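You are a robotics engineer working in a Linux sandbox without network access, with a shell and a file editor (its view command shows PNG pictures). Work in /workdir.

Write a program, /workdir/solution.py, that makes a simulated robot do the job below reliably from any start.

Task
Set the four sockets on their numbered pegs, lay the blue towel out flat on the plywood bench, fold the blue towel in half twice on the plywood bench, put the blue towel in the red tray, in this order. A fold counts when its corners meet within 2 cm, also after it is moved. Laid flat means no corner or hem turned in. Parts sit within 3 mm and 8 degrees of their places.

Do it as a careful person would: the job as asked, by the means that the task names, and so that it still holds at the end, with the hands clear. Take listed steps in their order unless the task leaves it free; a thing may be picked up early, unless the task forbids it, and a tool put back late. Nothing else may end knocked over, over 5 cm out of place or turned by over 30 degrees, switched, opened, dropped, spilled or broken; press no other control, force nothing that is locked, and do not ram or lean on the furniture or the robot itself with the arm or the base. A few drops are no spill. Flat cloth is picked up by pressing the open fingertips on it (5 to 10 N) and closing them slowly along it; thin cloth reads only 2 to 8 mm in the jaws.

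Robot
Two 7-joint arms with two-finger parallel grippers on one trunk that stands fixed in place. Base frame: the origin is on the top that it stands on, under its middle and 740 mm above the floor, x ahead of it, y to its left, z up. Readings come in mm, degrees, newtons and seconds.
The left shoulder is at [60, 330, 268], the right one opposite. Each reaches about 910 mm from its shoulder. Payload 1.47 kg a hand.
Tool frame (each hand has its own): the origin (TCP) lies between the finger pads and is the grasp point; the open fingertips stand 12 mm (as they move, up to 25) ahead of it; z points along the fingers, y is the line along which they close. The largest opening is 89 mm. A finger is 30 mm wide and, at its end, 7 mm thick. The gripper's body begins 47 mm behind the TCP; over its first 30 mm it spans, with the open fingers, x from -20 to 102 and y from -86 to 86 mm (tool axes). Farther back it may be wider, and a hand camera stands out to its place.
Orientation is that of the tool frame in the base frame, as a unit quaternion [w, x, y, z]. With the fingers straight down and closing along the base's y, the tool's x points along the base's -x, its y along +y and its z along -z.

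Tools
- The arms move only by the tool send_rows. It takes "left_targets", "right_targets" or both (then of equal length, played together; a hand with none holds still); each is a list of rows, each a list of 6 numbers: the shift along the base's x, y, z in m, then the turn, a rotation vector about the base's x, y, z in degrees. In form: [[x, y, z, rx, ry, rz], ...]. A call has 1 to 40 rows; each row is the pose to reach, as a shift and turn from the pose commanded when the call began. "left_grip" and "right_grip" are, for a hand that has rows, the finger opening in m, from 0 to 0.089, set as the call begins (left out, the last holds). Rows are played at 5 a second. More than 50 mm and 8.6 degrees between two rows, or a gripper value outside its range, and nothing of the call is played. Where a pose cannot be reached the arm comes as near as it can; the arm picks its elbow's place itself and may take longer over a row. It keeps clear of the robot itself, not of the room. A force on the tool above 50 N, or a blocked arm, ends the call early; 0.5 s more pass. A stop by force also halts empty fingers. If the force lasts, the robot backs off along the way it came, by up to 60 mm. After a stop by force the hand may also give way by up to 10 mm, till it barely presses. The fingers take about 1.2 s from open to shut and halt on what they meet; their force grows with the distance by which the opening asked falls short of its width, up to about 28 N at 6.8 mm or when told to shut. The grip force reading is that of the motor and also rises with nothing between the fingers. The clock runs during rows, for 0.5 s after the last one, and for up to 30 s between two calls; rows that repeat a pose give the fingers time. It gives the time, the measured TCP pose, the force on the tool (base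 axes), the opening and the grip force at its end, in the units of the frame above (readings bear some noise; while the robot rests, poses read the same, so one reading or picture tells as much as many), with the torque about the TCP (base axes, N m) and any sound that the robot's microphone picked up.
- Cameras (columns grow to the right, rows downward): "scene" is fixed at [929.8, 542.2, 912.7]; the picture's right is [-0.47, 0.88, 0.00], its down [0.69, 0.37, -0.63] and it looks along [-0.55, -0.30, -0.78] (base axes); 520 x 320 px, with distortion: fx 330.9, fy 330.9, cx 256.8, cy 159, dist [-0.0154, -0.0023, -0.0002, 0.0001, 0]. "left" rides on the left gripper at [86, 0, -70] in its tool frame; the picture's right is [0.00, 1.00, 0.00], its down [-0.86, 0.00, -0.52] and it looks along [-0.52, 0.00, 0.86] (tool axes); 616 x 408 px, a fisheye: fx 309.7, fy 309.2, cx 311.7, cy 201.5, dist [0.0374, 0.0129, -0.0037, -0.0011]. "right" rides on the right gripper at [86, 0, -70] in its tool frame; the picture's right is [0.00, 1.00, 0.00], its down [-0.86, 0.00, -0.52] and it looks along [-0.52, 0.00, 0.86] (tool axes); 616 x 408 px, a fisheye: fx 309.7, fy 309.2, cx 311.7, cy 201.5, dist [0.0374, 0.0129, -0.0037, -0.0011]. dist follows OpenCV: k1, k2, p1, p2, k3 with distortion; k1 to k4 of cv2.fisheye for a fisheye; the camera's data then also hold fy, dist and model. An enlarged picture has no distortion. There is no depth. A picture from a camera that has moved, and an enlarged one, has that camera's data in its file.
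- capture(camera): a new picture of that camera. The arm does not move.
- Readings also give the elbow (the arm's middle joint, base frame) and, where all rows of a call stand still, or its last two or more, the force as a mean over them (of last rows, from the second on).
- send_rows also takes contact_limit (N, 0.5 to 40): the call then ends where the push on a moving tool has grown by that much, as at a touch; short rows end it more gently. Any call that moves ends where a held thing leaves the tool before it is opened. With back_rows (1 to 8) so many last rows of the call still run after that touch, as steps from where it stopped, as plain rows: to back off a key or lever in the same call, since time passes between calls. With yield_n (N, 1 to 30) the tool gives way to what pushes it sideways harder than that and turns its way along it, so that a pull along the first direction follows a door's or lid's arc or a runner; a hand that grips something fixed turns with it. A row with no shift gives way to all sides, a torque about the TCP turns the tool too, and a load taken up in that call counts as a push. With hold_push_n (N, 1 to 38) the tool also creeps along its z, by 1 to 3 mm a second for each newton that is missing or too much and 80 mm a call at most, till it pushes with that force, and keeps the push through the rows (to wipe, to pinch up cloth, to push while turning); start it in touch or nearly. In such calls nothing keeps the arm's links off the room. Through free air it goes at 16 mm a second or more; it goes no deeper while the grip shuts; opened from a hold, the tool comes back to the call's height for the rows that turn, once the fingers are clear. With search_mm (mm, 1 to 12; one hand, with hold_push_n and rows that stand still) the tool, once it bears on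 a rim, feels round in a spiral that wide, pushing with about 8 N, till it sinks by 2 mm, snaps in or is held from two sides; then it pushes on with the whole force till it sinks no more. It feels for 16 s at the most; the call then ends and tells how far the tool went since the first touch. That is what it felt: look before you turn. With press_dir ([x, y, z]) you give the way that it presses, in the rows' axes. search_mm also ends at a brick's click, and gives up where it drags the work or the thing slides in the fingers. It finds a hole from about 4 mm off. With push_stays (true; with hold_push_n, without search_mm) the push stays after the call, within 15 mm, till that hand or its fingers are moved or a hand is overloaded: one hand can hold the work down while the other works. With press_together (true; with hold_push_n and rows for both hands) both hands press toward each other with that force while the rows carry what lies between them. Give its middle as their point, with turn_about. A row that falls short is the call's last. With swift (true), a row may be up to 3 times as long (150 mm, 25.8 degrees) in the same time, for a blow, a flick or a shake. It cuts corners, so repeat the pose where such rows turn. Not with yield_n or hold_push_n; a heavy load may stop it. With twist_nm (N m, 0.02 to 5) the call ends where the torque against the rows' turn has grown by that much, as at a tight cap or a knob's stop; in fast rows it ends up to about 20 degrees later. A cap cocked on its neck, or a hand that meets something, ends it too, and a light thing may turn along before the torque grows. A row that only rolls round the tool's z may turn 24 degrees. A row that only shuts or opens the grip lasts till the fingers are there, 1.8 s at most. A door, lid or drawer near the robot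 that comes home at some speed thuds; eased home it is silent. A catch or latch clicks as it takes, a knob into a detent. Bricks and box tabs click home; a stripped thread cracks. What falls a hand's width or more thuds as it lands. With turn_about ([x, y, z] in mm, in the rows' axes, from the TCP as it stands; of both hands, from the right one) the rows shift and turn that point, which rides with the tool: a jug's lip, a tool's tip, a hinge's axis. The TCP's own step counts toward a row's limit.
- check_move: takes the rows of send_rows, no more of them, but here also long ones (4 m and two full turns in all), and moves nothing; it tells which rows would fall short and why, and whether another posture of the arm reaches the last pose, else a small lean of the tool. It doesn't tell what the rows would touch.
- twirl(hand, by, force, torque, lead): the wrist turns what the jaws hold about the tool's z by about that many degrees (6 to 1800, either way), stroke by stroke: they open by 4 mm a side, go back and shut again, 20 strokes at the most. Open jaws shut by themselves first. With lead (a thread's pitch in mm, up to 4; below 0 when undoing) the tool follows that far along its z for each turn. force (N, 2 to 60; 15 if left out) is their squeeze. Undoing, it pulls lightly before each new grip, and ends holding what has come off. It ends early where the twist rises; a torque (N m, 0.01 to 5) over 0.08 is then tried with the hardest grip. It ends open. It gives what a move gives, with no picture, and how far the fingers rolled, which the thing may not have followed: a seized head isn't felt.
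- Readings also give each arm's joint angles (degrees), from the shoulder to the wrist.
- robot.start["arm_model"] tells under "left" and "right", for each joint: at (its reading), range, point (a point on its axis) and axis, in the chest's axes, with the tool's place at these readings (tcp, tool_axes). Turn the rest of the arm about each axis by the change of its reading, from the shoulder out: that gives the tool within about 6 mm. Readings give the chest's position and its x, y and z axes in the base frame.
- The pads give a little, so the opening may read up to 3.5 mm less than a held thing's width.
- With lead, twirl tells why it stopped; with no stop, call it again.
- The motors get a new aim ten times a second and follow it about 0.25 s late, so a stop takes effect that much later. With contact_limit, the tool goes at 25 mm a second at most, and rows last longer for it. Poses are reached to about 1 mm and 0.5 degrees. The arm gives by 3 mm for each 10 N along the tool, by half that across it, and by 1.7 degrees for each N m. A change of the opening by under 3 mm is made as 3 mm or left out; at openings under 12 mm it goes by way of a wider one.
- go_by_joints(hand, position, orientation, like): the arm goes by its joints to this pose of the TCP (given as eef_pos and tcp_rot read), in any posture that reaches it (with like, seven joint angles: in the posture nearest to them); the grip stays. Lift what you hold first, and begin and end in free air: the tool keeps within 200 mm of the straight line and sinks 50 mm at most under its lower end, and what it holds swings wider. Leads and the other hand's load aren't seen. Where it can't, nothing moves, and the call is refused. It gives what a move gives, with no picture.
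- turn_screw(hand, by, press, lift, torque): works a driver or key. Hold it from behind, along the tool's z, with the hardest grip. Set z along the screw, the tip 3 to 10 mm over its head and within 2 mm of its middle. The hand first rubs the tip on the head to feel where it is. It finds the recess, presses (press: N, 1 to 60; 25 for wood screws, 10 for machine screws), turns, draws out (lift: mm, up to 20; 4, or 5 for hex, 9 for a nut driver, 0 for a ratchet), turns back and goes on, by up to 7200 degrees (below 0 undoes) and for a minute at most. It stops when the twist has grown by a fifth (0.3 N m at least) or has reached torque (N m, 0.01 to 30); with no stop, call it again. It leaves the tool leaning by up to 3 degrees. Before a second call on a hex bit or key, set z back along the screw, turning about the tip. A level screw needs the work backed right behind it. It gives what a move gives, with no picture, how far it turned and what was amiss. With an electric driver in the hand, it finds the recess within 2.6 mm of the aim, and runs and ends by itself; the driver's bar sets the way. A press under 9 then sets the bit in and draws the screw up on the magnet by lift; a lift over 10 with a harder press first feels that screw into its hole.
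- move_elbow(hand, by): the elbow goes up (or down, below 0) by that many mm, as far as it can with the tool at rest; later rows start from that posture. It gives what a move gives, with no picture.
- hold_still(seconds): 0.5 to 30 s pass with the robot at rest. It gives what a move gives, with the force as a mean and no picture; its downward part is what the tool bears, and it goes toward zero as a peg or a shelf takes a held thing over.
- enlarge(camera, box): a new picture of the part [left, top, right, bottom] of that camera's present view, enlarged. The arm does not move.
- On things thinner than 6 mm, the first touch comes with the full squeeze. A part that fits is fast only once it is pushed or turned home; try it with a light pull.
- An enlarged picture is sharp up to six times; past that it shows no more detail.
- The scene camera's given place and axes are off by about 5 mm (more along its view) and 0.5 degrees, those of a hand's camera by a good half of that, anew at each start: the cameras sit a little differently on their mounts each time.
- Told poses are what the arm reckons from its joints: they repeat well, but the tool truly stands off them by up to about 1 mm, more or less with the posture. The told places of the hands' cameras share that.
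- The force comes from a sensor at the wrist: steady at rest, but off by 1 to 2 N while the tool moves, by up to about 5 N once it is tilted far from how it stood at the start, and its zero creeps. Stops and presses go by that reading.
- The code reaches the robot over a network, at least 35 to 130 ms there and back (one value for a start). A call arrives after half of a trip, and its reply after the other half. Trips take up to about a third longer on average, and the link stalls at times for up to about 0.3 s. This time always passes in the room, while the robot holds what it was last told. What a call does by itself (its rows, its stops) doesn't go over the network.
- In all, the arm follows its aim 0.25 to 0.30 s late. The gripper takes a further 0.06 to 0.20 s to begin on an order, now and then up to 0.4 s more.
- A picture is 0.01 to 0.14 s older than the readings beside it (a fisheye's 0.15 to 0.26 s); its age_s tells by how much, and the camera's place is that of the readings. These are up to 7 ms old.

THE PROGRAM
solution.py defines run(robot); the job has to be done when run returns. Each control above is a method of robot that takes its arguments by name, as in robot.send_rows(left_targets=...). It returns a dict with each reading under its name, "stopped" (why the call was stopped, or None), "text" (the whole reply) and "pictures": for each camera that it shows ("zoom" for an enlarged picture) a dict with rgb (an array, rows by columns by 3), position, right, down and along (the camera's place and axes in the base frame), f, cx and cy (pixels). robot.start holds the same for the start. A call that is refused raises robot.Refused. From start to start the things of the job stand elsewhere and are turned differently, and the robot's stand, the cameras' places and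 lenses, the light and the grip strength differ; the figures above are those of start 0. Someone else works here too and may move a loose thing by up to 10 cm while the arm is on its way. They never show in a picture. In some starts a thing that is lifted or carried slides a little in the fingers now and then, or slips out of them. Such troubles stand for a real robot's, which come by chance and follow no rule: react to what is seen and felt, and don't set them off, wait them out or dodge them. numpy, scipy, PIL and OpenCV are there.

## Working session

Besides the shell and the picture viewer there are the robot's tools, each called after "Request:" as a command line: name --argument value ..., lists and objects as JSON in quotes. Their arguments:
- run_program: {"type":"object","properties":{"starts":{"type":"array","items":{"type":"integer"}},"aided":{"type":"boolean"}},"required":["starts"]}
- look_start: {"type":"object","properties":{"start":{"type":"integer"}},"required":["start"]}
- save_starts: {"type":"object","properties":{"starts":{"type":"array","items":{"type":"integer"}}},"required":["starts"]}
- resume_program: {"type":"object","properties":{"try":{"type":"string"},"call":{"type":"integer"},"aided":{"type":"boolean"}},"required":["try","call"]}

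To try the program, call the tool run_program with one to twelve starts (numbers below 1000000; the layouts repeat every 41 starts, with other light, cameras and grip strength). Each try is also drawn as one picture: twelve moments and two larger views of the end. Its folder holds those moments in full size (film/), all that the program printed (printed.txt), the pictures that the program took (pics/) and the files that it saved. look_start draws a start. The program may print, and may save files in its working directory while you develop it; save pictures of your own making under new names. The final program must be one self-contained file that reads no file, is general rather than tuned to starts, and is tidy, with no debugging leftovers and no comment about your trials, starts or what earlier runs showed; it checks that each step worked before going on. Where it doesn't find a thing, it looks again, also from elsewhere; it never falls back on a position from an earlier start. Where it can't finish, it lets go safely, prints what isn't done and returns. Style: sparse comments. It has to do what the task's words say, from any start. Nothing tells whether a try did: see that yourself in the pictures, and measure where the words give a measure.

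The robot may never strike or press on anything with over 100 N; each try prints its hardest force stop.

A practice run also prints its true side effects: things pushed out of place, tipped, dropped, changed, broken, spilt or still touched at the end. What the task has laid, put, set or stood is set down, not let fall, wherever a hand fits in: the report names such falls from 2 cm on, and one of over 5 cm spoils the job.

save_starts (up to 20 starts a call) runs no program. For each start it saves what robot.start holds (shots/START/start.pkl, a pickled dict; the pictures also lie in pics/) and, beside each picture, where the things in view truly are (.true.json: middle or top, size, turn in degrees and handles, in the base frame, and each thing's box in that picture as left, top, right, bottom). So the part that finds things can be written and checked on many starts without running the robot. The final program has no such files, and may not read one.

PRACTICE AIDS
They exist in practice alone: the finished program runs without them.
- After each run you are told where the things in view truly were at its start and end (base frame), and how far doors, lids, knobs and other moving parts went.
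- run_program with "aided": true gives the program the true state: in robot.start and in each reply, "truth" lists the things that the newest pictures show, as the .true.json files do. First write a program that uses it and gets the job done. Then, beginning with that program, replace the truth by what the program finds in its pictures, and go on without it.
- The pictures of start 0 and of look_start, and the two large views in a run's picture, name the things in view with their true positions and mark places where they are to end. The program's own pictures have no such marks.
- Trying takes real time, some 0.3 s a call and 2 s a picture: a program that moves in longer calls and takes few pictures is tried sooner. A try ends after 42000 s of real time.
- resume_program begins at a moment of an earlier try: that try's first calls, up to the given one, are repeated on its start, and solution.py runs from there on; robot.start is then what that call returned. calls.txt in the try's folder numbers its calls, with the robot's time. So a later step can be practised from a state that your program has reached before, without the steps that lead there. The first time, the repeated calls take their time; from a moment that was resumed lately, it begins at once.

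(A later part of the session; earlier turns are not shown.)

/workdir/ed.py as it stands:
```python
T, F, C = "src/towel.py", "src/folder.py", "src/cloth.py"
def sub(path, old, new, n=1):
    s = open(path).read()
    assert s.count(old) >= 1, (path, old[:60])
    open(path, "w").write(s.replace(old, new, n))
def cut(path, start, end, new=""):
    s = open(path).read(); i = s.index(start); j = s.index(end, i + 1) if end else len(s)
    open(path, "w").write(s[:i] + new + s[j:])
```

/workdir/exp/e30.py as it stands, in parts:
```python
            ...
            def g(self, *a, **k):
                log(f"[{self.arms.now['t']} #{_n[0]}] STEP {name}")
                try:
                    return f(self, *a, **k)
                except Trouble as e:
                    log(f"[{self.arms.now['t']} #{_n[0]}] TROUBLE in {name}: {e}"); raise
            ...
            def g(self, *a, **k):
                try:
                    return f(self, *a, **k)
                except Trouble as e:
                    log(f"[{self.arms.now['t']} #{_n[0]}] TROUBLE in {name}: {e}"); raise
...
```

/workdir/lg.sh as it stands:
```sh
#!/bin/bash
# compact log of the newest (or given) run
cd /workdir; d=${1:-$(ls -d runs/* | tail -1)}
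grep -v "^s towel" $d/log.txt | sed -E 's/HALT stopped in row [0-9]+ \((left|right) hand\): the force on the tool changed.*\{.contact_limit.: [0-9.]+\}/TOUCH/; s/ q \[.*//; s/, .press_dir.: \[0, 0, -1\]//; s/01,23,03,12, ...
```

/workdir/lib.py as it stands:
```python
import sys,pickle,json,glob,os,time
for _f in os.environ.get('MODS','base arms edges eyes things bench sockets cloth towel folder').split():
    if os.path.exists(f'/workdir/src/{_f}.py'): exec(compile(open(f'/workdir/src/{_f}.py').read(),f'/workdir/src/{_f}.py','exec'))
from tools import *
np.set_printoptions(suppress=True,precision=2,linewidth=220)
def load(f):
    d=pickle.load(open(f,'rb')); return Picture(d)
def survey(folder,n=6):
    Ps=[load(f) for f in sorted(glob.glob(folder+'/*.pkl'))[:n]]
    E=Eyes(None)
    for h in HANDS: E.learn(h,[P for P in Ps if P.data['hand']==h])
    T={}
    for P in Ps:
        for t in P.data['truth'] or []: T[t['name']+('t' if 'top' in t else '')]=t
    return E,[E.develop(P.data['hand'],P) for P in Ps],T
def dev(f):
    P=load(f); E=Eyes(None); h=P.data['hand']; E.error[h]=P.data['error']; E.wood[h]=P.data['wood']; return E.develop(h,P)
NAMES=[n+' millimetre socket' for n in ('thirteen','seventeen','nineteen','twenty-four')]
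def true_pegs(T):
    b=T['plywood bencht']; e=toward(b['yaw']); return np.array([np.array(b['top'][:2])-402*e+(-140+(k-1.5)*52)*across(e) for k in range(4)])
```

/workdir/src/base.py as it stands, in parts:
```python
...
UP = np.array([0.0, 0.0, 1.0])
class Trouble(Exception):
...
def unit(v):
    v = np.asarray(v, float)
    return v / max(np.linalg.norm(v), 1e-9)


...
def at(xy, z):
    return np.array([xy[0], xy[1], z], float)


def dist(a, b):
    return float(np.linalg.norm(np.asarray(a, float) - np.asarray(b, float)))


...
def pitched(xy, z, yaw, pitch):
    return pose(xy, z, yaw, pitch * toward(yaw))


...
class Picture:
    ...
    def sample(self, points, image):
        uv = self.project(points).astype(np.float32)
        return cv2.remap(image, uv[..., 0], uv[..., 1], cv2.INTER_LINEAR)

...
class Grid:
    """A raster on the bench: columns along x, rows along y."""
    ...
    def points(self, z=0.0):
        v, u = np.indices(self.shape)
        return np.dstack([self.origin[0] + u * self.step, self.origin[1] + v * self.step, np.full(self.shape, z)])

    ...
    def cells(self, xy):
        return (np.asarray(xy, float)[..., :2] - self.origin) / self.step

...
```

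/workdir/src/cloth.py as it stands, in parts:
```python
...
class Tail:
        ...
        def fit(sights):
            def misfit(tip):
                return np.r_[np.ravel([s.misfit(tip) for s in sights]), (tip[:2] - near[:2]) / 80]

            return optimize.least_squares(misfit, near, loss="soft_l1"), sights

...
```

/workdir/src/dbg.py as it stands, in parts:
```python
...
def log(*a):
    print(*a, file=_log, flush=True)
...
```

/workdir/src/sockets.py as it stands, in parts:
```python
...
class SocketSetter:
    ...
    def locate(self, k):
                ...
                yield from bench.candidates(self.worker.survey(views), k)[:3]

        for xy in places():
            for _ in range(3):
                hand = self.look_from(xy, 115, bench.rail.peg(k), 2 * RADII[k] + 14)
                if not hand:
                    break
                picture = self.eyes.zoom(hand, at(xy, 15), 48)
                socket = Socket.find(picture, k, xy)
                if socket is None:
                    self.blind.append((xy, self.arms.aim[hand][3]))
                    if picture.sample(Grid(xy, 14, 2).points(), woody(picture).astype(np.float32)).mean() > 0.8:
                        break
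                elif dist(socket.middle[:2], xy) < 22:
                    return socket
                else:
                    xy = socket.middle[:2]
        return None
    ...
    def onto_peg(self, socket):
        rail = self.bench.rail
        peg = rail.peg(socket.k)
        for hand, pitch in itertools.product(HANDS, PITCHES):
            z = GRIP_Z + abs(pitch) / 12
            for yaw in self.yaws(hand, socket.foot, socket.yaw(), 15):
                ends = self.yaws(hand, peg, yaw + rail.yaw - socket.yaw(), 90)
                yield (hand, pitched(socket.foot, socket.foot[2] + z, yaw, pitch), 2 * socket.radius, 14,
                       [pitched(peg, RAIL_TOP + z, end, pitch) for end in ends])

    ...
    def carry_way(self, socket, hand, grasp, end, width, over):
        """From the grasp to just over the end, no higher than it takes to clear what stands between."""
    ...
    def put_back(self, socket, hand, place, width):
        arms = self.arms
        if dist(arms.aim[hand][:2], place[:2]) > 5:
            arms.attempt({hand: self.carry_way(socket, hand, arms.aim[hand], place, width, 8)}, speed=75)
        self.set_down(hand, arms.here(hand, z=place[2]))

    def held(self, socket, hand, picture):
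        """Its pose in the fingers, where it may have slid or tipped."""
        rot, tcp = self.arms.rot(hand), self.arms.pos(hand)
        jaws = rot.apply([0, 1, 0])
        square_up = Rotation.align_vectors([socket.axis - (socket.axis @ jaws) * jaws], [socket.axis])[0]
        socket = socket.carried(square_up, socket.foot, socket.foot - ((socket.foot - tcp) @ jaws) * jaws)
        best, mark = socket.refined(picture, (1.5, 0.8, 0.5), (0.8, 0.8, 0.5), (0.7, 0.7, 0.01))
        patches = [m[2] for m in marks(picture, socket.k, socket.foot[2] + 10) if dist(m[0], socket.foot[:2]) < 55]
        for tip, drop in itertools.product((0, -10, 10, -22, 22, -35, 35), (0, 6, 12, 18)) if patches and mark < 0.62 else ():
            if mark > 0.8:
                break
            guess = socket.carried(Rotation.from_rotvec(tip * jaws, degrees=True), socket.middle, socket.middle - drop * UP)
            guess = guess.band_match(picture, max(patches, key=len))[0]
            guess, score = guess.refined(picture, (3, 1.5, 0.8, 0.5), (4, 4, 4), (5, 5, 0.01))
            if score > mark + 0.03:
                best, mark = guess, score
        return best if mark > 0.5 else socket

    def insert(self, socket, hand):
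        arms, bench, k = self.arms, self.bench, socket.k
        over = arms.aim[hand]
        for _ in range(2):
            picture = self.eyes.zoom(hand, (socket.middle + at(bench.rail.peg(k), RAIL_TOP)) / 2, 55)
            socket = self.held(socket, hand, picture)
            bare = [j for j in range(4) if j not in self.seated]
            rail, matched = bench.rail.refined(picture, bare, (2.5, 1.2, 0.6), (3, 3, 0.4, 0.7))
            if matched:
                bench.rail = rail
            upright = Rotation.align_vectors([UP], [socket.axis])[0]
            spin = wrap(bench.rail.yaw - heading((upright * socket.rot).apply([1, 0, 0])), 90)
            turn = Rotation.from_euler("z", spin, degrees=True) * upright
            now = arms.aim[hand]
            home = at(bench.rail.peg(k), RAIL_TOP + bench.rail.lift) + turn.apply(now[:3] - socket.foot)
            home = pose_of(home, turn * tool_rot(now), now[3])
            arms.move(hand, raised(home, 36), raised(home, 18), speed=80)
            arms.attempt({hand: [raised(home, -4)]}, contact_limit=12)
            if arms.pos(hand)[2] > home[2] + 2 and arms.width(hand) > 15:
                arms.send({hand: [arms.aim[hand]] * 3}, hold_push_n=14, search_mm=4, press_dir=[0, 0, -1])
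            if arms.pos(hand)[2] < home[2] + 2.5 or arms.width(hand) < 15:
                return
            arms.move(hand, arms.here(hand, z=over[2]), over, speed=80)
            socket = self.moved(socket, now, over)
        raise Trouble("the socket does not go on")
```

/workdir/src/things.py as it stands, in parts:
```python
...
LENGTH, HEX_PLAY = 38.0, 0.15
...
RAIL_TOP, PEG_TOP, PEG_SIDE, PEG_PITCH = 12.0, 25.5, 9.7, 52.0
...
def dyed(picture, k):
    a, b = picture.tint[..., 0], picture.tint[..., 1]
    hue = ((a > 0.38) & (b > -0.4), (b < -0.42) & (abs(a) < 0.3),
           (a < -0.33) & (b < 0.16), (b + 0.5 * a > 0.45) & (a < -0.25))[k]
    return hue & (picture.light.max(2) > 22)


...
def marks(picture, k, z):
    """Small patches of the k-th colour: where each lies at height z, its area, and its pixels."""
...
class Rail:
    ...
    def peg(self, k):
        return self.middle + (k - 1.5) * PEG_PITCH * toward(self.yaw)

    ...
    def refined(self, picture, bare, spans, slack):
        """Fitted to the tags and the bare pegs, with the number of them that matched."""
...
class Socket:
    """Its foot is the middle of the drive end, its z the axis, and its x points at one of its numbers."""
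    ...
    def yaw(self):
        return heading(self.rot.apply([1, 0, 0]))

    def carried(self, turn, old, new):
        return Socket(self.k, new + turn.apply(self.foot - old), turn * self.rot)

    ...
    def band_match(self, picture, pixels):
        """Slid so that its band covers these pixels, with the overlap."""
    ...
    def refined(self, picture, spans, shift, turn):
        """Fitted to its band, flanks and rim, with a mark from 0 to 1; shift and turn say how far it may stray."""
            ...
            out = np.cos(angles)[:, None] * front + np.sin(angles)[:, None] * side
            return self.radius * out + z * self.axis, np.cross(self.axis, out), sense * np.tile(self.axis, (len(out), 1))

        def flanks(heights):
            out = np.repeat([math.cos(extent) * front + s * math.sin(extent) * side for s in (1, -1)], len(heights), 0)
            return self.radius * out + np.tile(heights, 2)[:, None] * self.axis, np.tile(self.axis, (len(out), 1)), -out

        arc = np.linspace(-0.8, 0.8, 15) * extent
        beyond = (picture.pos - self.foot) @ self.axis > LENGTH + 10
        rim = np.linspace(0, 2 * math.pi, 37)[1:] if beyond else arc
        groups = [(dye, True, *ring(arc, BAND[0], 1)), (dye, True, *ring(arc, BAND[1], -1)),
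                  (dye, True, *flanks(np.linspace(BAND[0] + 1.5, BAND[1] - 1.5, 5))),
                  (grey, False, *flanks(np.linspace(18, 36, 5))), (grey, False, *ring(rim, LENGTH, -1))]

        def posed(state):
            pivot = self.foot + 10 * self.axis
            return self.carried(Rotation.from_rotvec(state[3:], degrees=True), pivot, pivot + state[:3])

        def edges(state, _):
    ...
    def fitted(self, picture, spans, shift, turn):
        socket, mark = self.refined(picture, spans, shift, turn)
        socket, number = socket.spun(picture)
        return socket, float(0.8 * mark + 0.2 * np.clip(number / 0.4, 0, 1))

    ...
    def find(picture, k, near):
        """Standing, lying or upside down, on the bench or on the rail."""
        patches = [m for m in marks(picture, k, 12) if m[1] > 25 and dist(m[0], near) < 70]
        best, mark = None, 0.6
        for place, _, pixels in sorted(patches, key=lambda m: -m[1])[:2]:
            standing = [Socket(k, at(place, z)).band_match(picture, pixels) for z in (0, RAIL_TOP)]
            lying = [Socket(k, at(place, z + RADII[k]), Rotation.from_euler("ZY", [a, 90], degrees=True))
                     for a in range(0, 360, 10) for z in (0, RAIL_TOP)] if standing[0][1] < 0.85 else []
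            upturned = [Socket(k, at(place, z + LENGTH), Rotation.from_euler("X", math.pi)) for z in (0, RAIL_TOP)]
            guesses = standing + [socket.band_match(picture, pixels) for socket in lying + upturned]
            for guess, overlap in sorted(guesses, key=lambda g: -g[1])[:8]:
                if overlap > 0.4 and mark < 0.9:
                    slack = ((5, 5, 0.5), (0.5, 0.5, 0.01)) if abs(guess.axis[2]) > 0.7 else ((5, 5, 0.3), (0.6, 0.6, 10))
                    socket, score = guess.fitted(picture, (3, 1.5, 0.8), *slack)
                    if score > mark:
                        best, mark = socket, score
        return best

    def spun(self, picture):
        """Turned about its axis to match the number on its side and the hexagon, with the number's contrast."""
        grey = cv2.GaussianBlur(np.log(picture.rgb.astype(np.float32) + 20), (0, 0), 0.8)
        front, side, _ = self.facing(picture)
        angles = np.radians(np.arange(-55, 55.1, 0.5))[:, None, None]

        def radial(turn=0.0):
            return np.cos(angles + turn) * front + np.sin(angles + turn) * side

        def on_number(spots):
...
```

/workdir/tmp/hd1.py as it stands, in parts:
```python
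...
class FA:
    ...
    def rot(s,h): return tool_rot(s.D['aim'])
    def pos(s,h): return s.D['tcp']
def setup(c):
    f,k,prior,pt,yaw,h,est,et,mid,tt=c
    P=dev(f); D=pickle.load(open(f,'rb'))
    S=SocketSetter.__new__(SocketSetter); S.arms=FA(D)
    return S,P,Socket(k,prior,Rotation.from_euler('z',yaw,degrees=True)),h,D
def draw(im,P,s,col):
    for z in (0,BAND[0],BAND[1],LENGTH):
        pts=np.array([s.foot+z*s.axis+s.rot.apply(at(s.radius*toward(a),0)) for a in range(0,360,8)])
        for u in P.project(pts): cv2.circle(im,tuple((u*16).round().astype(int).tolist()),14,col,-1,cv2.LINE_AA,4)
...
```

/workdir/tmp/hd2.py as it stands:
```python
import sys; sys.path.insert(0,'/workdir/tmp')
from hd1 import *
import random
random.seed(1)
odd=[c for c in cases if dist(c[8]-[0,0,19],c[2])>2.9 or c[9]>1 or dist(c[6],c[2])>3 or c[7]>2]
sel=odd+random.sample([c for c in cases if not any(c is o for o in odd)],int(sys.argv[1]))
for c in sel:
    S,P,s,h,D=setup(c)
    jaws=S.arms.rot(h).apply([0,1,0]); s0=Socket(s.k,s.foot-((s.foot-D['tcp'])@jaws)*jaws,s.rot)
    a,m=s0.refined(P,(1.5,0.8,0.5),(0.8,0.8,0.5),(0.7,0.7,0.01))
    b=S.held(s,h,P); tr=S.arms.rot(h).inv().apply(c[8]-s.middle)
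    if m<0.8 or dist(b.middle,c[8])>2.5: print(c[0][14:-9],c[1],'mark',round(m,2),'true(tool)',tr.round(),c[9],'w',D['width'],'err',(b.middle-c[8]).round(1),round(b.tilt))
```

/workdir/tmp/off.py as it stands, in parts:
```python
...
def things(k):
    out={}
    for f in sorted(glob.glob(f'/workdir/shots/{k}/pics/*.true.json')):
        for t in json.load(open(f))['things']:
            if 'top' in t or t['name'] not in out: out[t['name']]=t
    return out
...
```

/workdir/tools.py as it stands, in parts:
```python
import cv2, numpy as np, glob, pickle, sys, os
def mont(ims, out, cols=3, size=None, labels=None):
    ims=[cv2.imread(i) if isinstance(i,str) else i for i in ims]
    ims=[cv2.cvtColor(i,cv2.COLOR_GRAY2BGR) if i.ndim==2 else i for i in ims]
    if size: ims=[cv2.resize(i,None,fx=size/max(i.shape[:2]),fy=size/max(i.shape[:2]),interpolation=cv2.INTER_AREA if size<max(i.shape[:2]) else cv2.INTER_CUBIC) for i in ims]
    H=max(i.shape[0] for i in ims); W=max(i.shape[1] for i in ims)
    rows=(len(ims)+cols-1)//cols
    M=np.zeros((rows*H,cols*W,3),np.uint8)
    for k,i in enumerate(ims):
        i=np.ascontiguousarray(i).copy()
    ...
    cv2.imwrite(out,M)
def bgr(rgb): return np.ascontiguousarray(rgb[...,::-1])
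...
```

```bash
cd /workdir && cat > tmp/hd3.py <<'EOF'
import sys; sys.path.insert(0,'/workdir/tmp')
from hd1 import *
ims=[]
for key in ('119_start13/016','090_start2/009','107_start12/015'):
    c=[c for c in cases if key in c[0]][0]
    S,P,s,h,D=setup(c)
    print(key,[(m[0]-s.foot[:2],round(m[1])) for m in marks(P,s.k,s.foot[2]+10)])
    t=Socket(s.k,c[8]-[0,0,19],s.rot); g,m=t.refined(P,(3,1.5,.8,.5),(4,4,4),(5,5,.01)); print(g.foot-t.foot,g.tilt,m)
    im=bgr(P.rgb); im[dyed(P,s.k)]=(0,255,0); draw(im,P,g,(0,255,255)); ims.append(im)
mont(ims,'/workdir/tmp/m.png',3,420)
EOF
python3 tmp/hd3.py; cat looks.py v.sh
```

```text
119_start13/016 [(array([33.04,  3.52]), 217)]
[-0.77  0.23 -1.17] 0.9548206484358143 0.8583333333333334
090_start2/009 [(array([32.22, -3.84]), 231)]
[-3.62  0.21 -5.55] 2.2262289948916396 0.6777777777777778
107_start12/015 [(array([-11.11,  31.65]), 196)]
[ 1.87 -3.32 -5.51] 4.862482828182199 0.7236111111111112
import sys,re,os
from lib import *
# looks.py run... : top-down rectified views at every LOOK
ims=[];lab=[]
for d in sys.argv[2:]:
    d,_,sel=d.partition(':'); d=d if d.startswith('runs') else 'runs/'+d.replace('_','_start')
    for n in (sel.split(',') if sel else re.findall(r'#(\d+)\] LOOK',open(d+'/log.txt').read())):
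        P=dev(glob.glob(f'{d}/{int(n):03d}_*.pkl')[0]); t=[t for t in P.data['truth'] or [] if 'towel' in t['name']]
        m=np.argwhere(clothy(P)[:240]&(P.light[:240,:,2]>70))[:,::-1]
        c=np.array(t[0]['centre'])[:2] if t else P.on_plane(np.median(m,0),0)[:2]
        H=float(os.environ.get('H',310)); G=Grid(c,H,H/248); im=bgr(P.sample(G.points(2),P.rgb))
        if os.environ.get('K'):
            m=P.sample(G.points(2),clothy(P).astype(np.uint8))>0; g=im.astype(np.float32).sum(2); g/=np.median(g[m]); im//=2; im[m]=np.clip((g[m]-0.7)/0.5*255,0,255)[:,None]
        for k,q in enumerate(t[0]['own_corners'] if t else []):
            u=G.cells(q).round().astype(int); cv2.circle(im,tuple(u.tolist()),3,(0,255,255),1)
        im=np.ascontiguousarray(im[::-1])
        for k,q in enumerate(t[0]['own_corners'] if t else []):
            u=G.cells(q).round().astype(int); cv2.putText(im,str(k),(int(u[0])+6,int(im.shape[0]-u[1])),0,0.6,(0,255,255),1)
        ims.append(im); lab.append(d.split('_start')[1]+' #'+n)
cols=int(sys.argv[1]); mont(ims,'tmp/m.png',cols,min(400,1600//cols),lab)
#!/bin/bash
cd /workdir; G=${G:-"LOOK|T \[|lay|STEP|TROUB|imposs|: 0"} W=${W:-170} ./lg.sh; d=$(ls -d runs/* | tail -1); rm -f tmp/m.png; python3 tools.py tmp/m.png ${1:-3} ${2:-440} $d/pics/*zoom.png 2>/dev/null
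```

View /workdir/tmp/m.png

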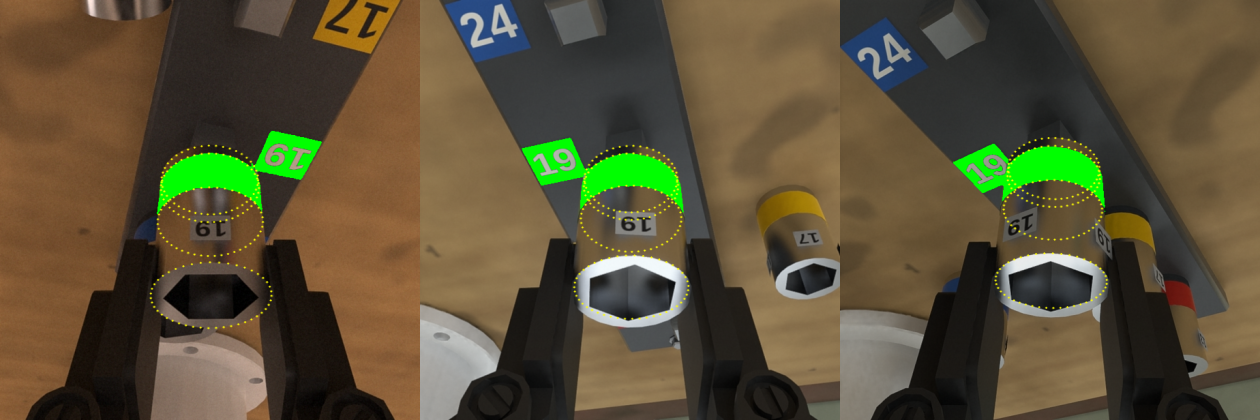

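```bash
cd /workdir && cat > tmp/e1.py <<'EOF'
import sys; sys.path.insert(0,'/workdir')
from ed import *
S='/workdir/src/sockets.py'; H='/workdir/src/things.py'
cut(S,"    def held(self", "    def insert(self", '''    def held(self, socket, hand, picture):
        """Its pose in the fingers, where it may have slid or tipped."""
        tcp, jaws = self.arms.pos(hand), self.arms.rot(hand).apply([0, 1, 0])

        def clamped(s):
            turn = Rotation.align_vectors([s.axis - (s.axis @ jaws) * jaws], [s.axis])[0]
            return s.carried(turn, s.foot, s.foot - ((s.foot - tcp) @ jaws) * jaws)

        best, mark = clamped(socket).refined(picture, (1.5, 0.8, 0.5), (0.8, 0.8, 0.5), (0.7, 0.7, 0.01))
        patches = [m[2] for m in marks(picture, socket.k, socket.foot[2] + 10) if dist(m[0], socket.foot[:2]) < 55]
        for tip, drop in itertools.product((0, -10, 10, -22, 22, -35, 35), (0, 6, 12, 18)) if patches and mark < 0.62 else ():
            guess = socket.carried(Rotation.from_rotvec(tip * jaws, degrees=True), socket.middle, socket.middle - drop * UP)
            guess = clamped(guess.band_match(picture, max(patches, key=len))[0])
            guess, score = guess.refined(picture, (3, 1.5, 0.8, 0.5), (4, 4, 4), (5, 5, 0.01))
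            if score > mark + 0.03:
                best, mark = guess, score
            if mark > 0.85:
                break
        if mark < 0.45:
            raise Trouble("the socket is not seen in the fingers")
        return best

''')
sub(H,"""        beyond = (picture.pos - self.foot) @ self.axis > LENGTH + 10
        rim = np.linspace(0, 2 * math.pi, 37)[1:] if beyond else arc
""","""        # At a low angle the far rim is mistaken for the hexagon.
        beyond = (picture.pos - self.foot) @ self.axis - LENGTH
        rim = np.linspace(-1, 1, 36) * (3.05 if beyond > 90 else 1.8) if beyond > 10 else arc
""")
sub(S,"self.carry_way(socket, hand, arms.aim[hand], place, width, 8)}, speed=75)","self.carry_way(socket, hand, arms.aim[hand], place, width, 25)}, speed=75)")
sub(H,"""            guesses = standing + [socket.band_match(picture, pixels) for socket in lying + upturned]
            for guess, overlap in sorted(guesses, key=lambda g: -g[1])[:8]:
                if overlap > 0.4 and mark < 0.9:
                    slack = ((5, 5, 0.5), (0.5, 0.5, 0.01)) if abs(guess.axis[2]) > 0.7 else ((5, 5, 0.3), (0.6, 0.6, 10))
                    socket, score = guess.fitted(picture, (3, 1.5, 0.8), *slack)
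                    if score > mark:
                        best, mark = socket, score
        return best
""","""            guesses = standing + [socket.band_match(picture, pixels) for socket in lying + upturned]
            for guess, overlap in sorted(guesses, key=lambda g: -g[1])[:8]:
                if overlap > 0.4 and mark < 0.9:
                    slack = ((5, 5, 0.5), (0.5, 0.5, 0.01)) if abs(guess.axis[2]) > 0.7 else ((5, 5, 0.3), (0.6, 0.6, 10))
                    socket, score = guess.fitted(picture, (3, 1.5, 0.8), *slack)
                    if score > mark:
                        best, mark = socket, score
        return best

    @staticmethod
    def jammed(picture, k, peg):
        \"\"\"Stuck aslant on this peg.\"\"\"
        leans = (Rotation.from_euler("ZY", [a, 15], degrees=True) for a in range(0, 360, 30))
        fits = [Socket(k, at(peg, PEG_TOP) - lean.apply(6 * UP), lean).fitted(picture, (3, 1.5, 0.8), (2, 2, 2), (6, 6, 0.01))
                for lean in leans]
        socket, mark = max(fits, key=lambda fit: fit[1])
        return socket if mark > 0.6 else None
""")
sub(S,"""                socket = Socket.find(picture, k, xy)
""","""                socket, peg = Socket.find(picture, k, xy), min(map(bench.rail.peg, range(4)), key=lambda peg: dist(peg, xy))
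                if socket is None and dist(peg, xy) < 22:
                    socket = Socket.jammed(picture, k, peg)
""")
sub(S,"yield (hand, pitched(socket.foot, socket.foot[2] + z, yaw, pitch), 2 * socket.radius, 14,","yield (hand, pitched(socket.foot + 28 * socket.axis, socket.foot[2] + z, yaw, pitch), 2 * socket.radius, 14,")
EOF
python3 tmp/e1.py; time python3 tmp/hd2.py 100 2>&1 | grep -v Warn; cat > tmp/jm.py <<'EOF'
import sys; sys.path.insert(0,'/workdir')
from lib import *
for r,ns in (('100',(20,21,22,45)),('113',(30,31,18,19))):
    for n in ns:
        P=dev(glob.glob(f'/workdir/runs/126_start{r}/{n:03d}_*.pkl')[0]); t=time.time(); s=Socket.jammed(P,0,np.array([188.3,-191.]))
        print(r,n,s and (s.middle,round(s.tilt),round(s.yaw())),round(time.time()-t,1))
EOF
python3 tmp/jm.py
```

```text
022_start12/018_right 3 mark 0.59 true(tool) [ 2. -1.  0.] 2 w 34.0 err [-1.9 -1.4 -1.4] 1
Traceback (most recent call last):
  File "/workdir/tmp/hd2.py", line 11, in <module>
    b=S.held(s,h,P); tr=S.arms.rot(h).inv().apply(c[8]-s.middle)
  File "/workdir/src/sockets.py", line 375, in held
    raise Trouble("the socket is not seen in the fingers")
lib.Trouble: the socket is not seen in the fingers
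100 20 (array([ 192.65, -187.6 ,   37.26]), 17, 44) 1.0
100 21 (array([ 192.44, -187.76,   37.68]), 17, 45) 1.1
100 22 (array([ 192.11, -187.48,   38.54]), 17, -45) 1.3
100 45 (array([ 192.05, -187.86,   38.37]), 17, -45) 1.2
113 30 (array([ 191.07, -187.64,   37.99]), 13, 135) 1.3
113 31 (array([ 191.38, -188.72,   37.05]), 14, 45) 1.3
113 18 None 1.1
113 19 None 1.3
real	0m3.993s
user	0m4.010s
sys	0m0.123s
```

```bash
cd /workdir && python3 - <<'EOF'
s=open('tmp/hd2.py').read()
s=s.replace("    b=S.held(s,h,P); tr=","    try: b=S.held(s,h,P)\n    except Trouble: b=Socket(0,s.foot+99)\n    tr=").replace("m<0.8 or","m<0.7 or")
open('tmp/hd2.py','w').write(s)
EOF
time python3 tmp/hd2.py 100 2>&1 | grep -v Warn
```

```text
022_start12/018_right 3 mark 0.59 true(tool) [ 2. -1.  0.] 2 w 34.0 err [-1.9 -1.4 -1.4] 1
022_start24/025_left 2 mark 0.21 true(tool) [-0. -2.  3.] 1 w 27.4 err [ 96.7  99.1 102. ] 0
029_start6/014_right 2 mark 0.27 true(tool) [-14.  -0.  20.] 2 w 28.1 err [-1.8  0.7 -0.8] 3
051_start12/009_left 0 mark 0.32 true(tool) [-3.  0. 13.] 34 w 22.9 err [3.9 1.9 1.3] 36
051_start3/010_right 2 mark 0.83 true(tool) [ 1.  1. -1.] 0 w 27.8 err [-0.2 -2.7 -1.2] 0
081_start2/018_left 1 mark 0.61 true(tool) [-0.  0.  2.] 2 w 24.8 err [-1.8  1.3 -2.5] 2
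081_start21/016_right 0 mark 0.22 true(tool) [ 1.  0. 10.] 0 w 22.4 err [-0.9 -0.9 -1.4] 0
081_start6/015_right 2 mark 0.11 true(tool) [ 8. -0. 17.] 0 w 27.5 err [-0.6 -0.1  0.3] 1
086_start13/013_right 3 mark 0.18 true(tool) [ 8. -1. 16.] 0 w 33.9 err [2.4 0.  3. ] 4
086_start13/018_right 2 mark 0.3 true(tool) [ 1. -0.  4.] 4 w 27.3 err [-1.8 -1.  -1.7] 3
086_start17/009_right 2 mark 0.12 true(tool) [-3.  0. 14.] 5 w 27.2 err [-4.2 -1.2 -1.9] 3
086_start17/011_right 1 mark 0.15 true(tool) [ 1. -0. 40.] 0 w 0.0 err [ 98.3  98.8 139. ] 0
086_start2/010_left 2 mark 0.47 true(tool) [ 0. -1.  2.] 0 w 27.2 err [-1.7 -0.3 -2.1] 0
086_start21/032_right 0 mark 0.59 true(tool) [0. 1. 3.] 0 w 22.9 err [-0.7  0.2 -1.2] 0
086_start3/010_right 2 mark 0.86 true(tool) [ 1. -1. -1.] 0 w 27.8 err [ 0.5 -2.3 -1.2] 0
087_start2/018_left 1 mark 0.57 true(tool) [0. 0. 1.] 0 w 25.2 err [-0.7  1.2 -1.1] 0
090_start13/015_right 0 mark 0.2 true(tool) [ 2. -1. 17.] 5 w 23.0 err [-0.2 -0.4 -0.6] 4
090_start13/018_right 2 mark 0.22 true(tool) [ 8.  0. 10.] 0 w 27.7 err [1.5 0.5 2.2] 3
090_start2/009_left 2 mark 0.23 true(tool) [12.  0.  8.] 0 w 27.5 err [-0.6 -0.6 -0.8] 1
090_start2/012_left 3 mark 0.09 true(tool) [15.  2. -0.] 54 w 34.0 err [ 85.4 105.2  98.5] 0
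090_start6/009_right 3 mark 0.19 true(tool) [11.  1.  6.] 0 w 34.3 err [-1.6  0.5 -1. ] 1
090_start6/010_right 3 mark 0.23 true(tool) [11. -1.  5.] 36 w 33.7 err [-1.  -0.   0.3] 36
107_start12/015_right 2 mark 0.22 true(tool) [10.  0. 14.] 2 w 27.5 err [ 0.9 -0.9 -0.6] 1
107_start12/016_right 2 mark 0.09 true(tool) [12.  0.  1.] 62 w 27.2 err [-0.6  3.3 -5.9] 39
107_start17/009_right 2 mark 0.28 true(tool) [-1.  1. 13.] 2 w 27.7 err [-0.1 -1.8 -0.9] 2
107_start17/021_right 2 mark 0.21 true(tool) [ 3. -0. 11.] 22 w 27.2 err [-0.6  0.5 -0.1] 23
107_start3/010_right 2 mark 0.8 true(tool) [ 2.  1. -1.] 0 w 27.8 err [-0.4 -2.7 -1.2] 0
107_start7/013_right 1 mark 0.6 true(tool) [1. 0. 2.] 4 w 24.9 err [ 0.1 -0.5 -0.1] 4
119_start13/016_right 2 mark 0.18 true(tool) [ 8.  0. 13.] 1 w 27.7 err [1.7 0.6 1.9] 2
119_start13/017_right 2 mark 0.29 true(tool) [ 2. -3.  7.] 55 w 27.3 err [ 99.7  95.9 106. ] 0
119_start13/022_right 2 mark 0.79 true(tool) [ 1. -0. -1.] 0 w 27.7 err [-2.2 -0.5 -1.5] 0
119_start3/020_right 3 mark 0.88 true(tool) [ 2.  1. -2.] 0 w 34.4 err [-0.1 -2.1 -1.7] 0
081_start3/018_right 3 mark 0.87 true(tool) [ 2. -0. -1.] 0 w 34.4 err [-0.1 -2.6 -1.2] 0
119_start3/010_right 2 mark 0.83 true(tool) [ 1.  0. -1.] 0 w 27.8 err [-0.2 -2.5 -0.9] 0
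090_start7/009_left 2 mark 0.53 true(tool) [ 0. -0. -0.] 0 w 27.2 err [-1.  -1.3 -1.9] 0
086_start1/021_right 1 mark 0.6 true(tool) [ 0. -1.  1.] 0 w 25.3 err [-1.9 -2.  -3. ] 2
065_start6/009_right 3 mark 0.93 true(tool) [-0. -0. -2.] 0 w 34.3 err [-2.2 -0.1 -1.2] 0
123_start52/009_right 0 mark 0.94 true(tool) [ 1. -0. -2.] 0 w 22.8 err [-2.1 -1.3 -0.8] 0
real	1m1.516s
user	1m1.065s
sys	0m0.556s
```

```bash
cd /workdir && sed -i 's/if patches and mark < 0.62 else/if patches and mark < 0.5 else/' src/sockets.py; grep -n "skew\|mid_hem" src_bak123/folder.py | head; cat > tmp/rel.py <<'EOF'
import sys,re,glob,numpy as np
np.set_printoptions(suppress=True,precision=0,linewidth=200)
def C(l): return np.array(eval(re.search(r'T (\[\[.*\]\])',l)[1]),float)
def U(v): return v/np.linalg.norm(v)
for d in sorted(sum((glob.glob(f'runs/{a}*') for a in sys.argv[1:]),[])):
    L=open(d+'/log.txt').read().split('\n'); B=None
    for i,l in enumerate(L):
        if 'STEP fold' in l:
            c=C(next(x for x in L[i::-1] if ' T [[' in x)); B=None
            print(d[5:],'flat',[round(np.linalg.norm(c[a]-c[b])) for a,b in ((0,1),(2,3),(0,3),(1,2),(0,2),(1,3))])
        if 'lay  -> Over' in l:
            m=re.search(r'Over\((\w+) skew (-?\d+).*near \[(.*?)\] far \[(.*?)\]',l); near,far=(np.array(m[k].split(),float) for k in (3,4))
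            out=U(near-far); s=np.sign(int(m[2])); n=s*np.array([-out[1],out[0]]); B=np.array([out,n]).T; order=None; print('  ',m[1],m[2],end=' ')
            hang=C(next(x for x in L[i::-1] if 'HANG T' in x))
        if B is not None and ' T [[' in l and l.split()[0] in('prerelease','find_pairs','bite','preslip','turn_over'):
            c=C(l)
            if order is None:
                f=sorted(np.argsort(c[:,:2]@out)[:2],key=lambda i:c[i,2]); order=[3-f[1],3-f[0],f[0],f[1]]; print('hang z',hang[order,2])
            q=np.c_[(c[order,:2]-far)@B,c[order,2]]
            print('     ',l.split()[0].ljust(11),' '.join(str(x.round().astype(int).tolist()).ljust(16) for x in q))
            if 'turn_over' in l: B=None
EOF
python3 tmp/rel.py 125 126
```

```text
200:        for edge, skew, keeper in itertools.product(edges, (20, -20, 25, -25, 33, -33, 45, -45), HANDS):
201:            place, hand = Overhang(edge, inward, skew, keeper), other(keeper)
207:                cost += abs(skew) / 10 + (max(0, abs(place.angle - 90) - 60) / 20) ** 2
125_start46 flat [452, 453, 293, 292, 540, 538]
   left 20 hang z [34. 29. 30. 30.]
      prerelease  [281, 9, -23]    [290, 15, -30]   [-1, -3, 1]      [-8, -3, 2]     
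      find_pairs  [282, 10, -24]   [289, 16, -31]   [-1, -3, 1]      [-8, -3, 2]     
      bite        [283, 3, 13]     [293, 8, 11]     [1, -5, 1]       [-5, -4, 2]     
      preslip     [3, 2, 20]       [-13, 7, 21]     [-7, -8, 0]      [-12, -7, 3]    
      turn_over   [-4, 0, 4]       [-11, 3, 6]      [-8, -6, 1]      [-14, -7, 2]    
126_start101 flat [456, 452, 296, 295, 546, 537]
   left 20 hang z [29. 30. 30. 31.]
      prerelease  [290, 12, -31]   [284, 21, -36]   [-5, 0, 1]       [2, -1, 5]      
      find_pairs  [290, 12, -31]   [283, 21, -36]   [-5, 0, 1]       [2, -1, 5]      
      bite        [293, 0, 20]     [288, 1, 18]     [-4, 0, 1]       [3, -1, 5]      
      preslip     [-2, 1, 26]      [-3, 4, 26]      [-8, 0, 1]       [0, 0, 4]       
      turn_over   [-17, 16, 3]     [-14, 6, 10]     [-9, 2, 1]       [-3, 3, 4]      
126_start106 flat [456, 453, 295, 297, 544, 541]
   left 20 hang z [36. 34. 29. 28.]
      prerelease  [284, 10, -26]   [292, 16, -27]   [0, -2, 1]       [-9, -5, 2]     
      find_pairs  [283, 12, -28]   [292, 18, -29]   [0, -2, 1]       [-9, -5, 2]     
      bite        [286, 1, 15]     [293, 7, 12]     [1, -4, 1]       [-7, -6, 2]     
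      preslip     [8, -2, 24]      [-6, 7, 22]      [-3, -4, 1]      [-12, -7, 3]    
      turn_over   [-1, -2, 7]      [-8, 4, 8]       [-5, -3, 1]      [-14, -4, 2]    
126_start107 flat [454, 455, 293, 297, 541, 543]
   left 20 hang z [33. 31. 27. 29.]
      prerelease  [280, 11, -30]   [287, 16, -37]   [-2, -1, 1]      [-5, -1, 2]     
      find_pairs  [281, 12, -32]   [287, 18, -39]   [-1, -2, 1]      [-4, -1, 2]     
      bite        [286, 2, 15]     [292, 4, 14]     [0, -2, 1]       [-3, -2, 2]     
      preslip     [8, 0, 23]       [-4, 3, 24]      [-6, -3, 1]      [-9, -2, 3]     
      turn_over   [-1, -2, 4]      [-9, 0, 9]       [-8, -2, 1]      [-11, -2, 3]    
126_start110 flat [455, 452, 296, 293, 537, 545]
   left 20 hang z [30. 31. 30. 28.]
      prerelease  [287, 18, -36]   [284, 28, -42]   [-2, -1, 1]      [1, -5, 2]      
      find_pairs  [286, 19, -37]   [284, 28, -42]   [-2, -1, 1]      [1, -5, 2]      
      bite        [293, 0, 17]     [292, 3, 14]     [-1, -2, 1]      [2, -5, 2]      
      preslip     [-2, 0, 25]      [-7, 3, 25]      [-8, -2, 1]      [-9, -6, 2]     
      turn_over   [-18, 14, 6]     [-18, 9, 11]     [-9, 0, 1]       [-11, -3, 2]    
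126_start114 flat [449, 450, 285, 295, 539, 531]
126_start115 flat [454, 454, 293, 295, 541, 540]
   left 20 hang z [32. 31. 29. 29.]
      prerelease  [285, 11, -29]   [292, 19, -38]   [3, -3, 1]       [-4, -3, 2]     
      find_pairs  [285, 14, -31]   [291, 22, -40]   [3, -3, 1]       [-4, -3, 2]     
      bite        [289, 6, 15]     [298, 10, 14]    [3, -3, 1]       [-4, -3, 2]     
      preslip     [1, 4, 21]       [-14, 10, 21]    [3, 1, 1]        [-4, -1, 3]     
      turn_over   [-5, 4, 5]       [-14, 7, 6]      [3, 1, 1]        [-4, -1, 3]     
126_start97 flat [456, 452, 295, 296, 545, 539]
   left 20 hang z [32. 32. 31. 30.]
      prerelease  [280, 6, -23]    [291, 13, -27]   [0, -1, 1]       [-12, -2, 4]    
      find_pairs  [281, 8, -25]    [291, 15, -29]   [0, -2, 1]       [-10, -3, 4]    
      bite        [282, 1, 15]     [293, 8, 12]     [2, -3, 1]       [-9, -5, 4]     
      preslip     [5, 0, 23]       [-12, 8, 22]     [-6, -3, 1]      [-16, -5, 4]    
      turn_over   [-4, -1, 4]      [-16, 6, 5]      [-8, -3, 1]      [-18, -4, 4]    
126_start98 flat [456, 448, 291, 294, 543, 534]
   left 20 hang z [32. 31. 28. 31.]
      prerelease  [294, 15, -34]   [281, 10, -29]   [-7, -3, 1]      [5, -3, 1]      
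      find_pairs  [292, 13, -33]   [272, 9, -22]    [-19, 18, 1]     [2, 8, 2]       
126_start98 flat [440, 449, 293, 281, 540, 518]
   left 20 hang z [44. 33. 30. 30.]
      prerelease  [273, 6, 0]      [291, 18, -31]   [1, -4, 1]       [-10, -3, 4]    
      find_pairs  [273, 6, -2]     [289, 20, -33]   [1, -4, 1]       [-10, -3, 4]    
      bite        [274, 9, 7]      [295, 3, 7]      [4, -5, 1]       [-7, -5, 4]     
      preslip     [-3, 7, 16]      [-24, 11, 30]    [-8, -7, 1]      [-18, -7, 5]    
      turn_over   [-7, 10, 4]      [-31, 10, 18]    [-9, -7, 1]      [-19, -6, 3]    
```

```bash
cd /workdir && cat > tmp/pk.py <<'EOF'
import sys,re,os; sys.path.insert(0,'/workdir')
from lib import *
ims=[];lab=[]
for d in sys.argv[2:]:
    d,_,sel=d.partition(':'); d='/workdir/runs/'+d.replace('_','_start')
    for n in sel.split(','):
        P=dev(glob.glob(f'{d}/{int(n):03d}_*.pkl')[0]); t=[t for t in P.data['truth'] or [] if 'towel' in t['name']][0]
        C=np.array(t['own_corners']); c=C.mean(0); H=float(os.environ.get('H',70)); c[:2]+=0.5*H*unit(np.array(t['centre'][:2])-c[:2])
        G=Grid(c[:2],H,H/200); im=bgr(P.sample(G.points(c[2]),P.rgb)); im=np.clip(im*(170/np.median(im.max(2))),0,255).astype(np.uint8)
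        im=np.ascontiguousarray(im[::-1])
        for k,q in enumerate(C):
            u=G.cells(q).round().astype(int); u=(int(u[0]),int(im.shape[0]-1-u[1])); cv2.circle(im,u,2,(0,255,255),1); cv2.putText(im,str(int(q[2])),(u[0]+3,u[1]),0,0.35,(0,255,255),1)
        ims.append(im); lab.append(d.split('_start')[1]+' #'+n+' gap %d'%spatial.distance.pdist(C).max())
cols=int(sys.argv[1]); mont(ims,'/workdir/tmp/m.png',cols,min(400,1600//cols),lab)
EOF
python3 tmp/pk.py 4 126_101:45,49 126_110:42,46 126_97:42,46 126_106:45,49 126_115:60,64 126_107:70,74; grep -h -B1 -A14 "STEP smooth" runs/126_*/log.txt | grep " T \[\[" | sed 's/.*01,23//' | paste - -
```

```text
,03,12,02,13: [454, 445, 287, 286, 547, 519]	,03,12,02,13: [456, 452, 296, 295, 546, 537]
,03,12,02,13: [451, 444, 295, 290, 545, 524]	,03,12,02,13: [456, 453, 295, 297, 544, 541]
,03,12,02,13: [448, 454, 291, 294, 544, 531]	,03,12,02,13: [454, 455, 293, 297, 541, 543]
,03,12,02,13: [455, 451, 295, 283, 545, 531]	,03,12,02,13: [455, 452, 296, 293, 537, 545]
,03,12,02,13: [446, 453, 291, 295, 546, 528]	,03,12,02,13: [454, 454, 293, 295, 541, 540]
,03,12,02,13: [451, 449, 294, 289, 545, 527]	,03,12,02,13: [456, 452, 295, 296, 545, 539]
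,03,12,02,13: [438, 441, 291, 276, 544, 500]	,03,12,02,13: [440, 449, 293, 281, 540, 518]
```

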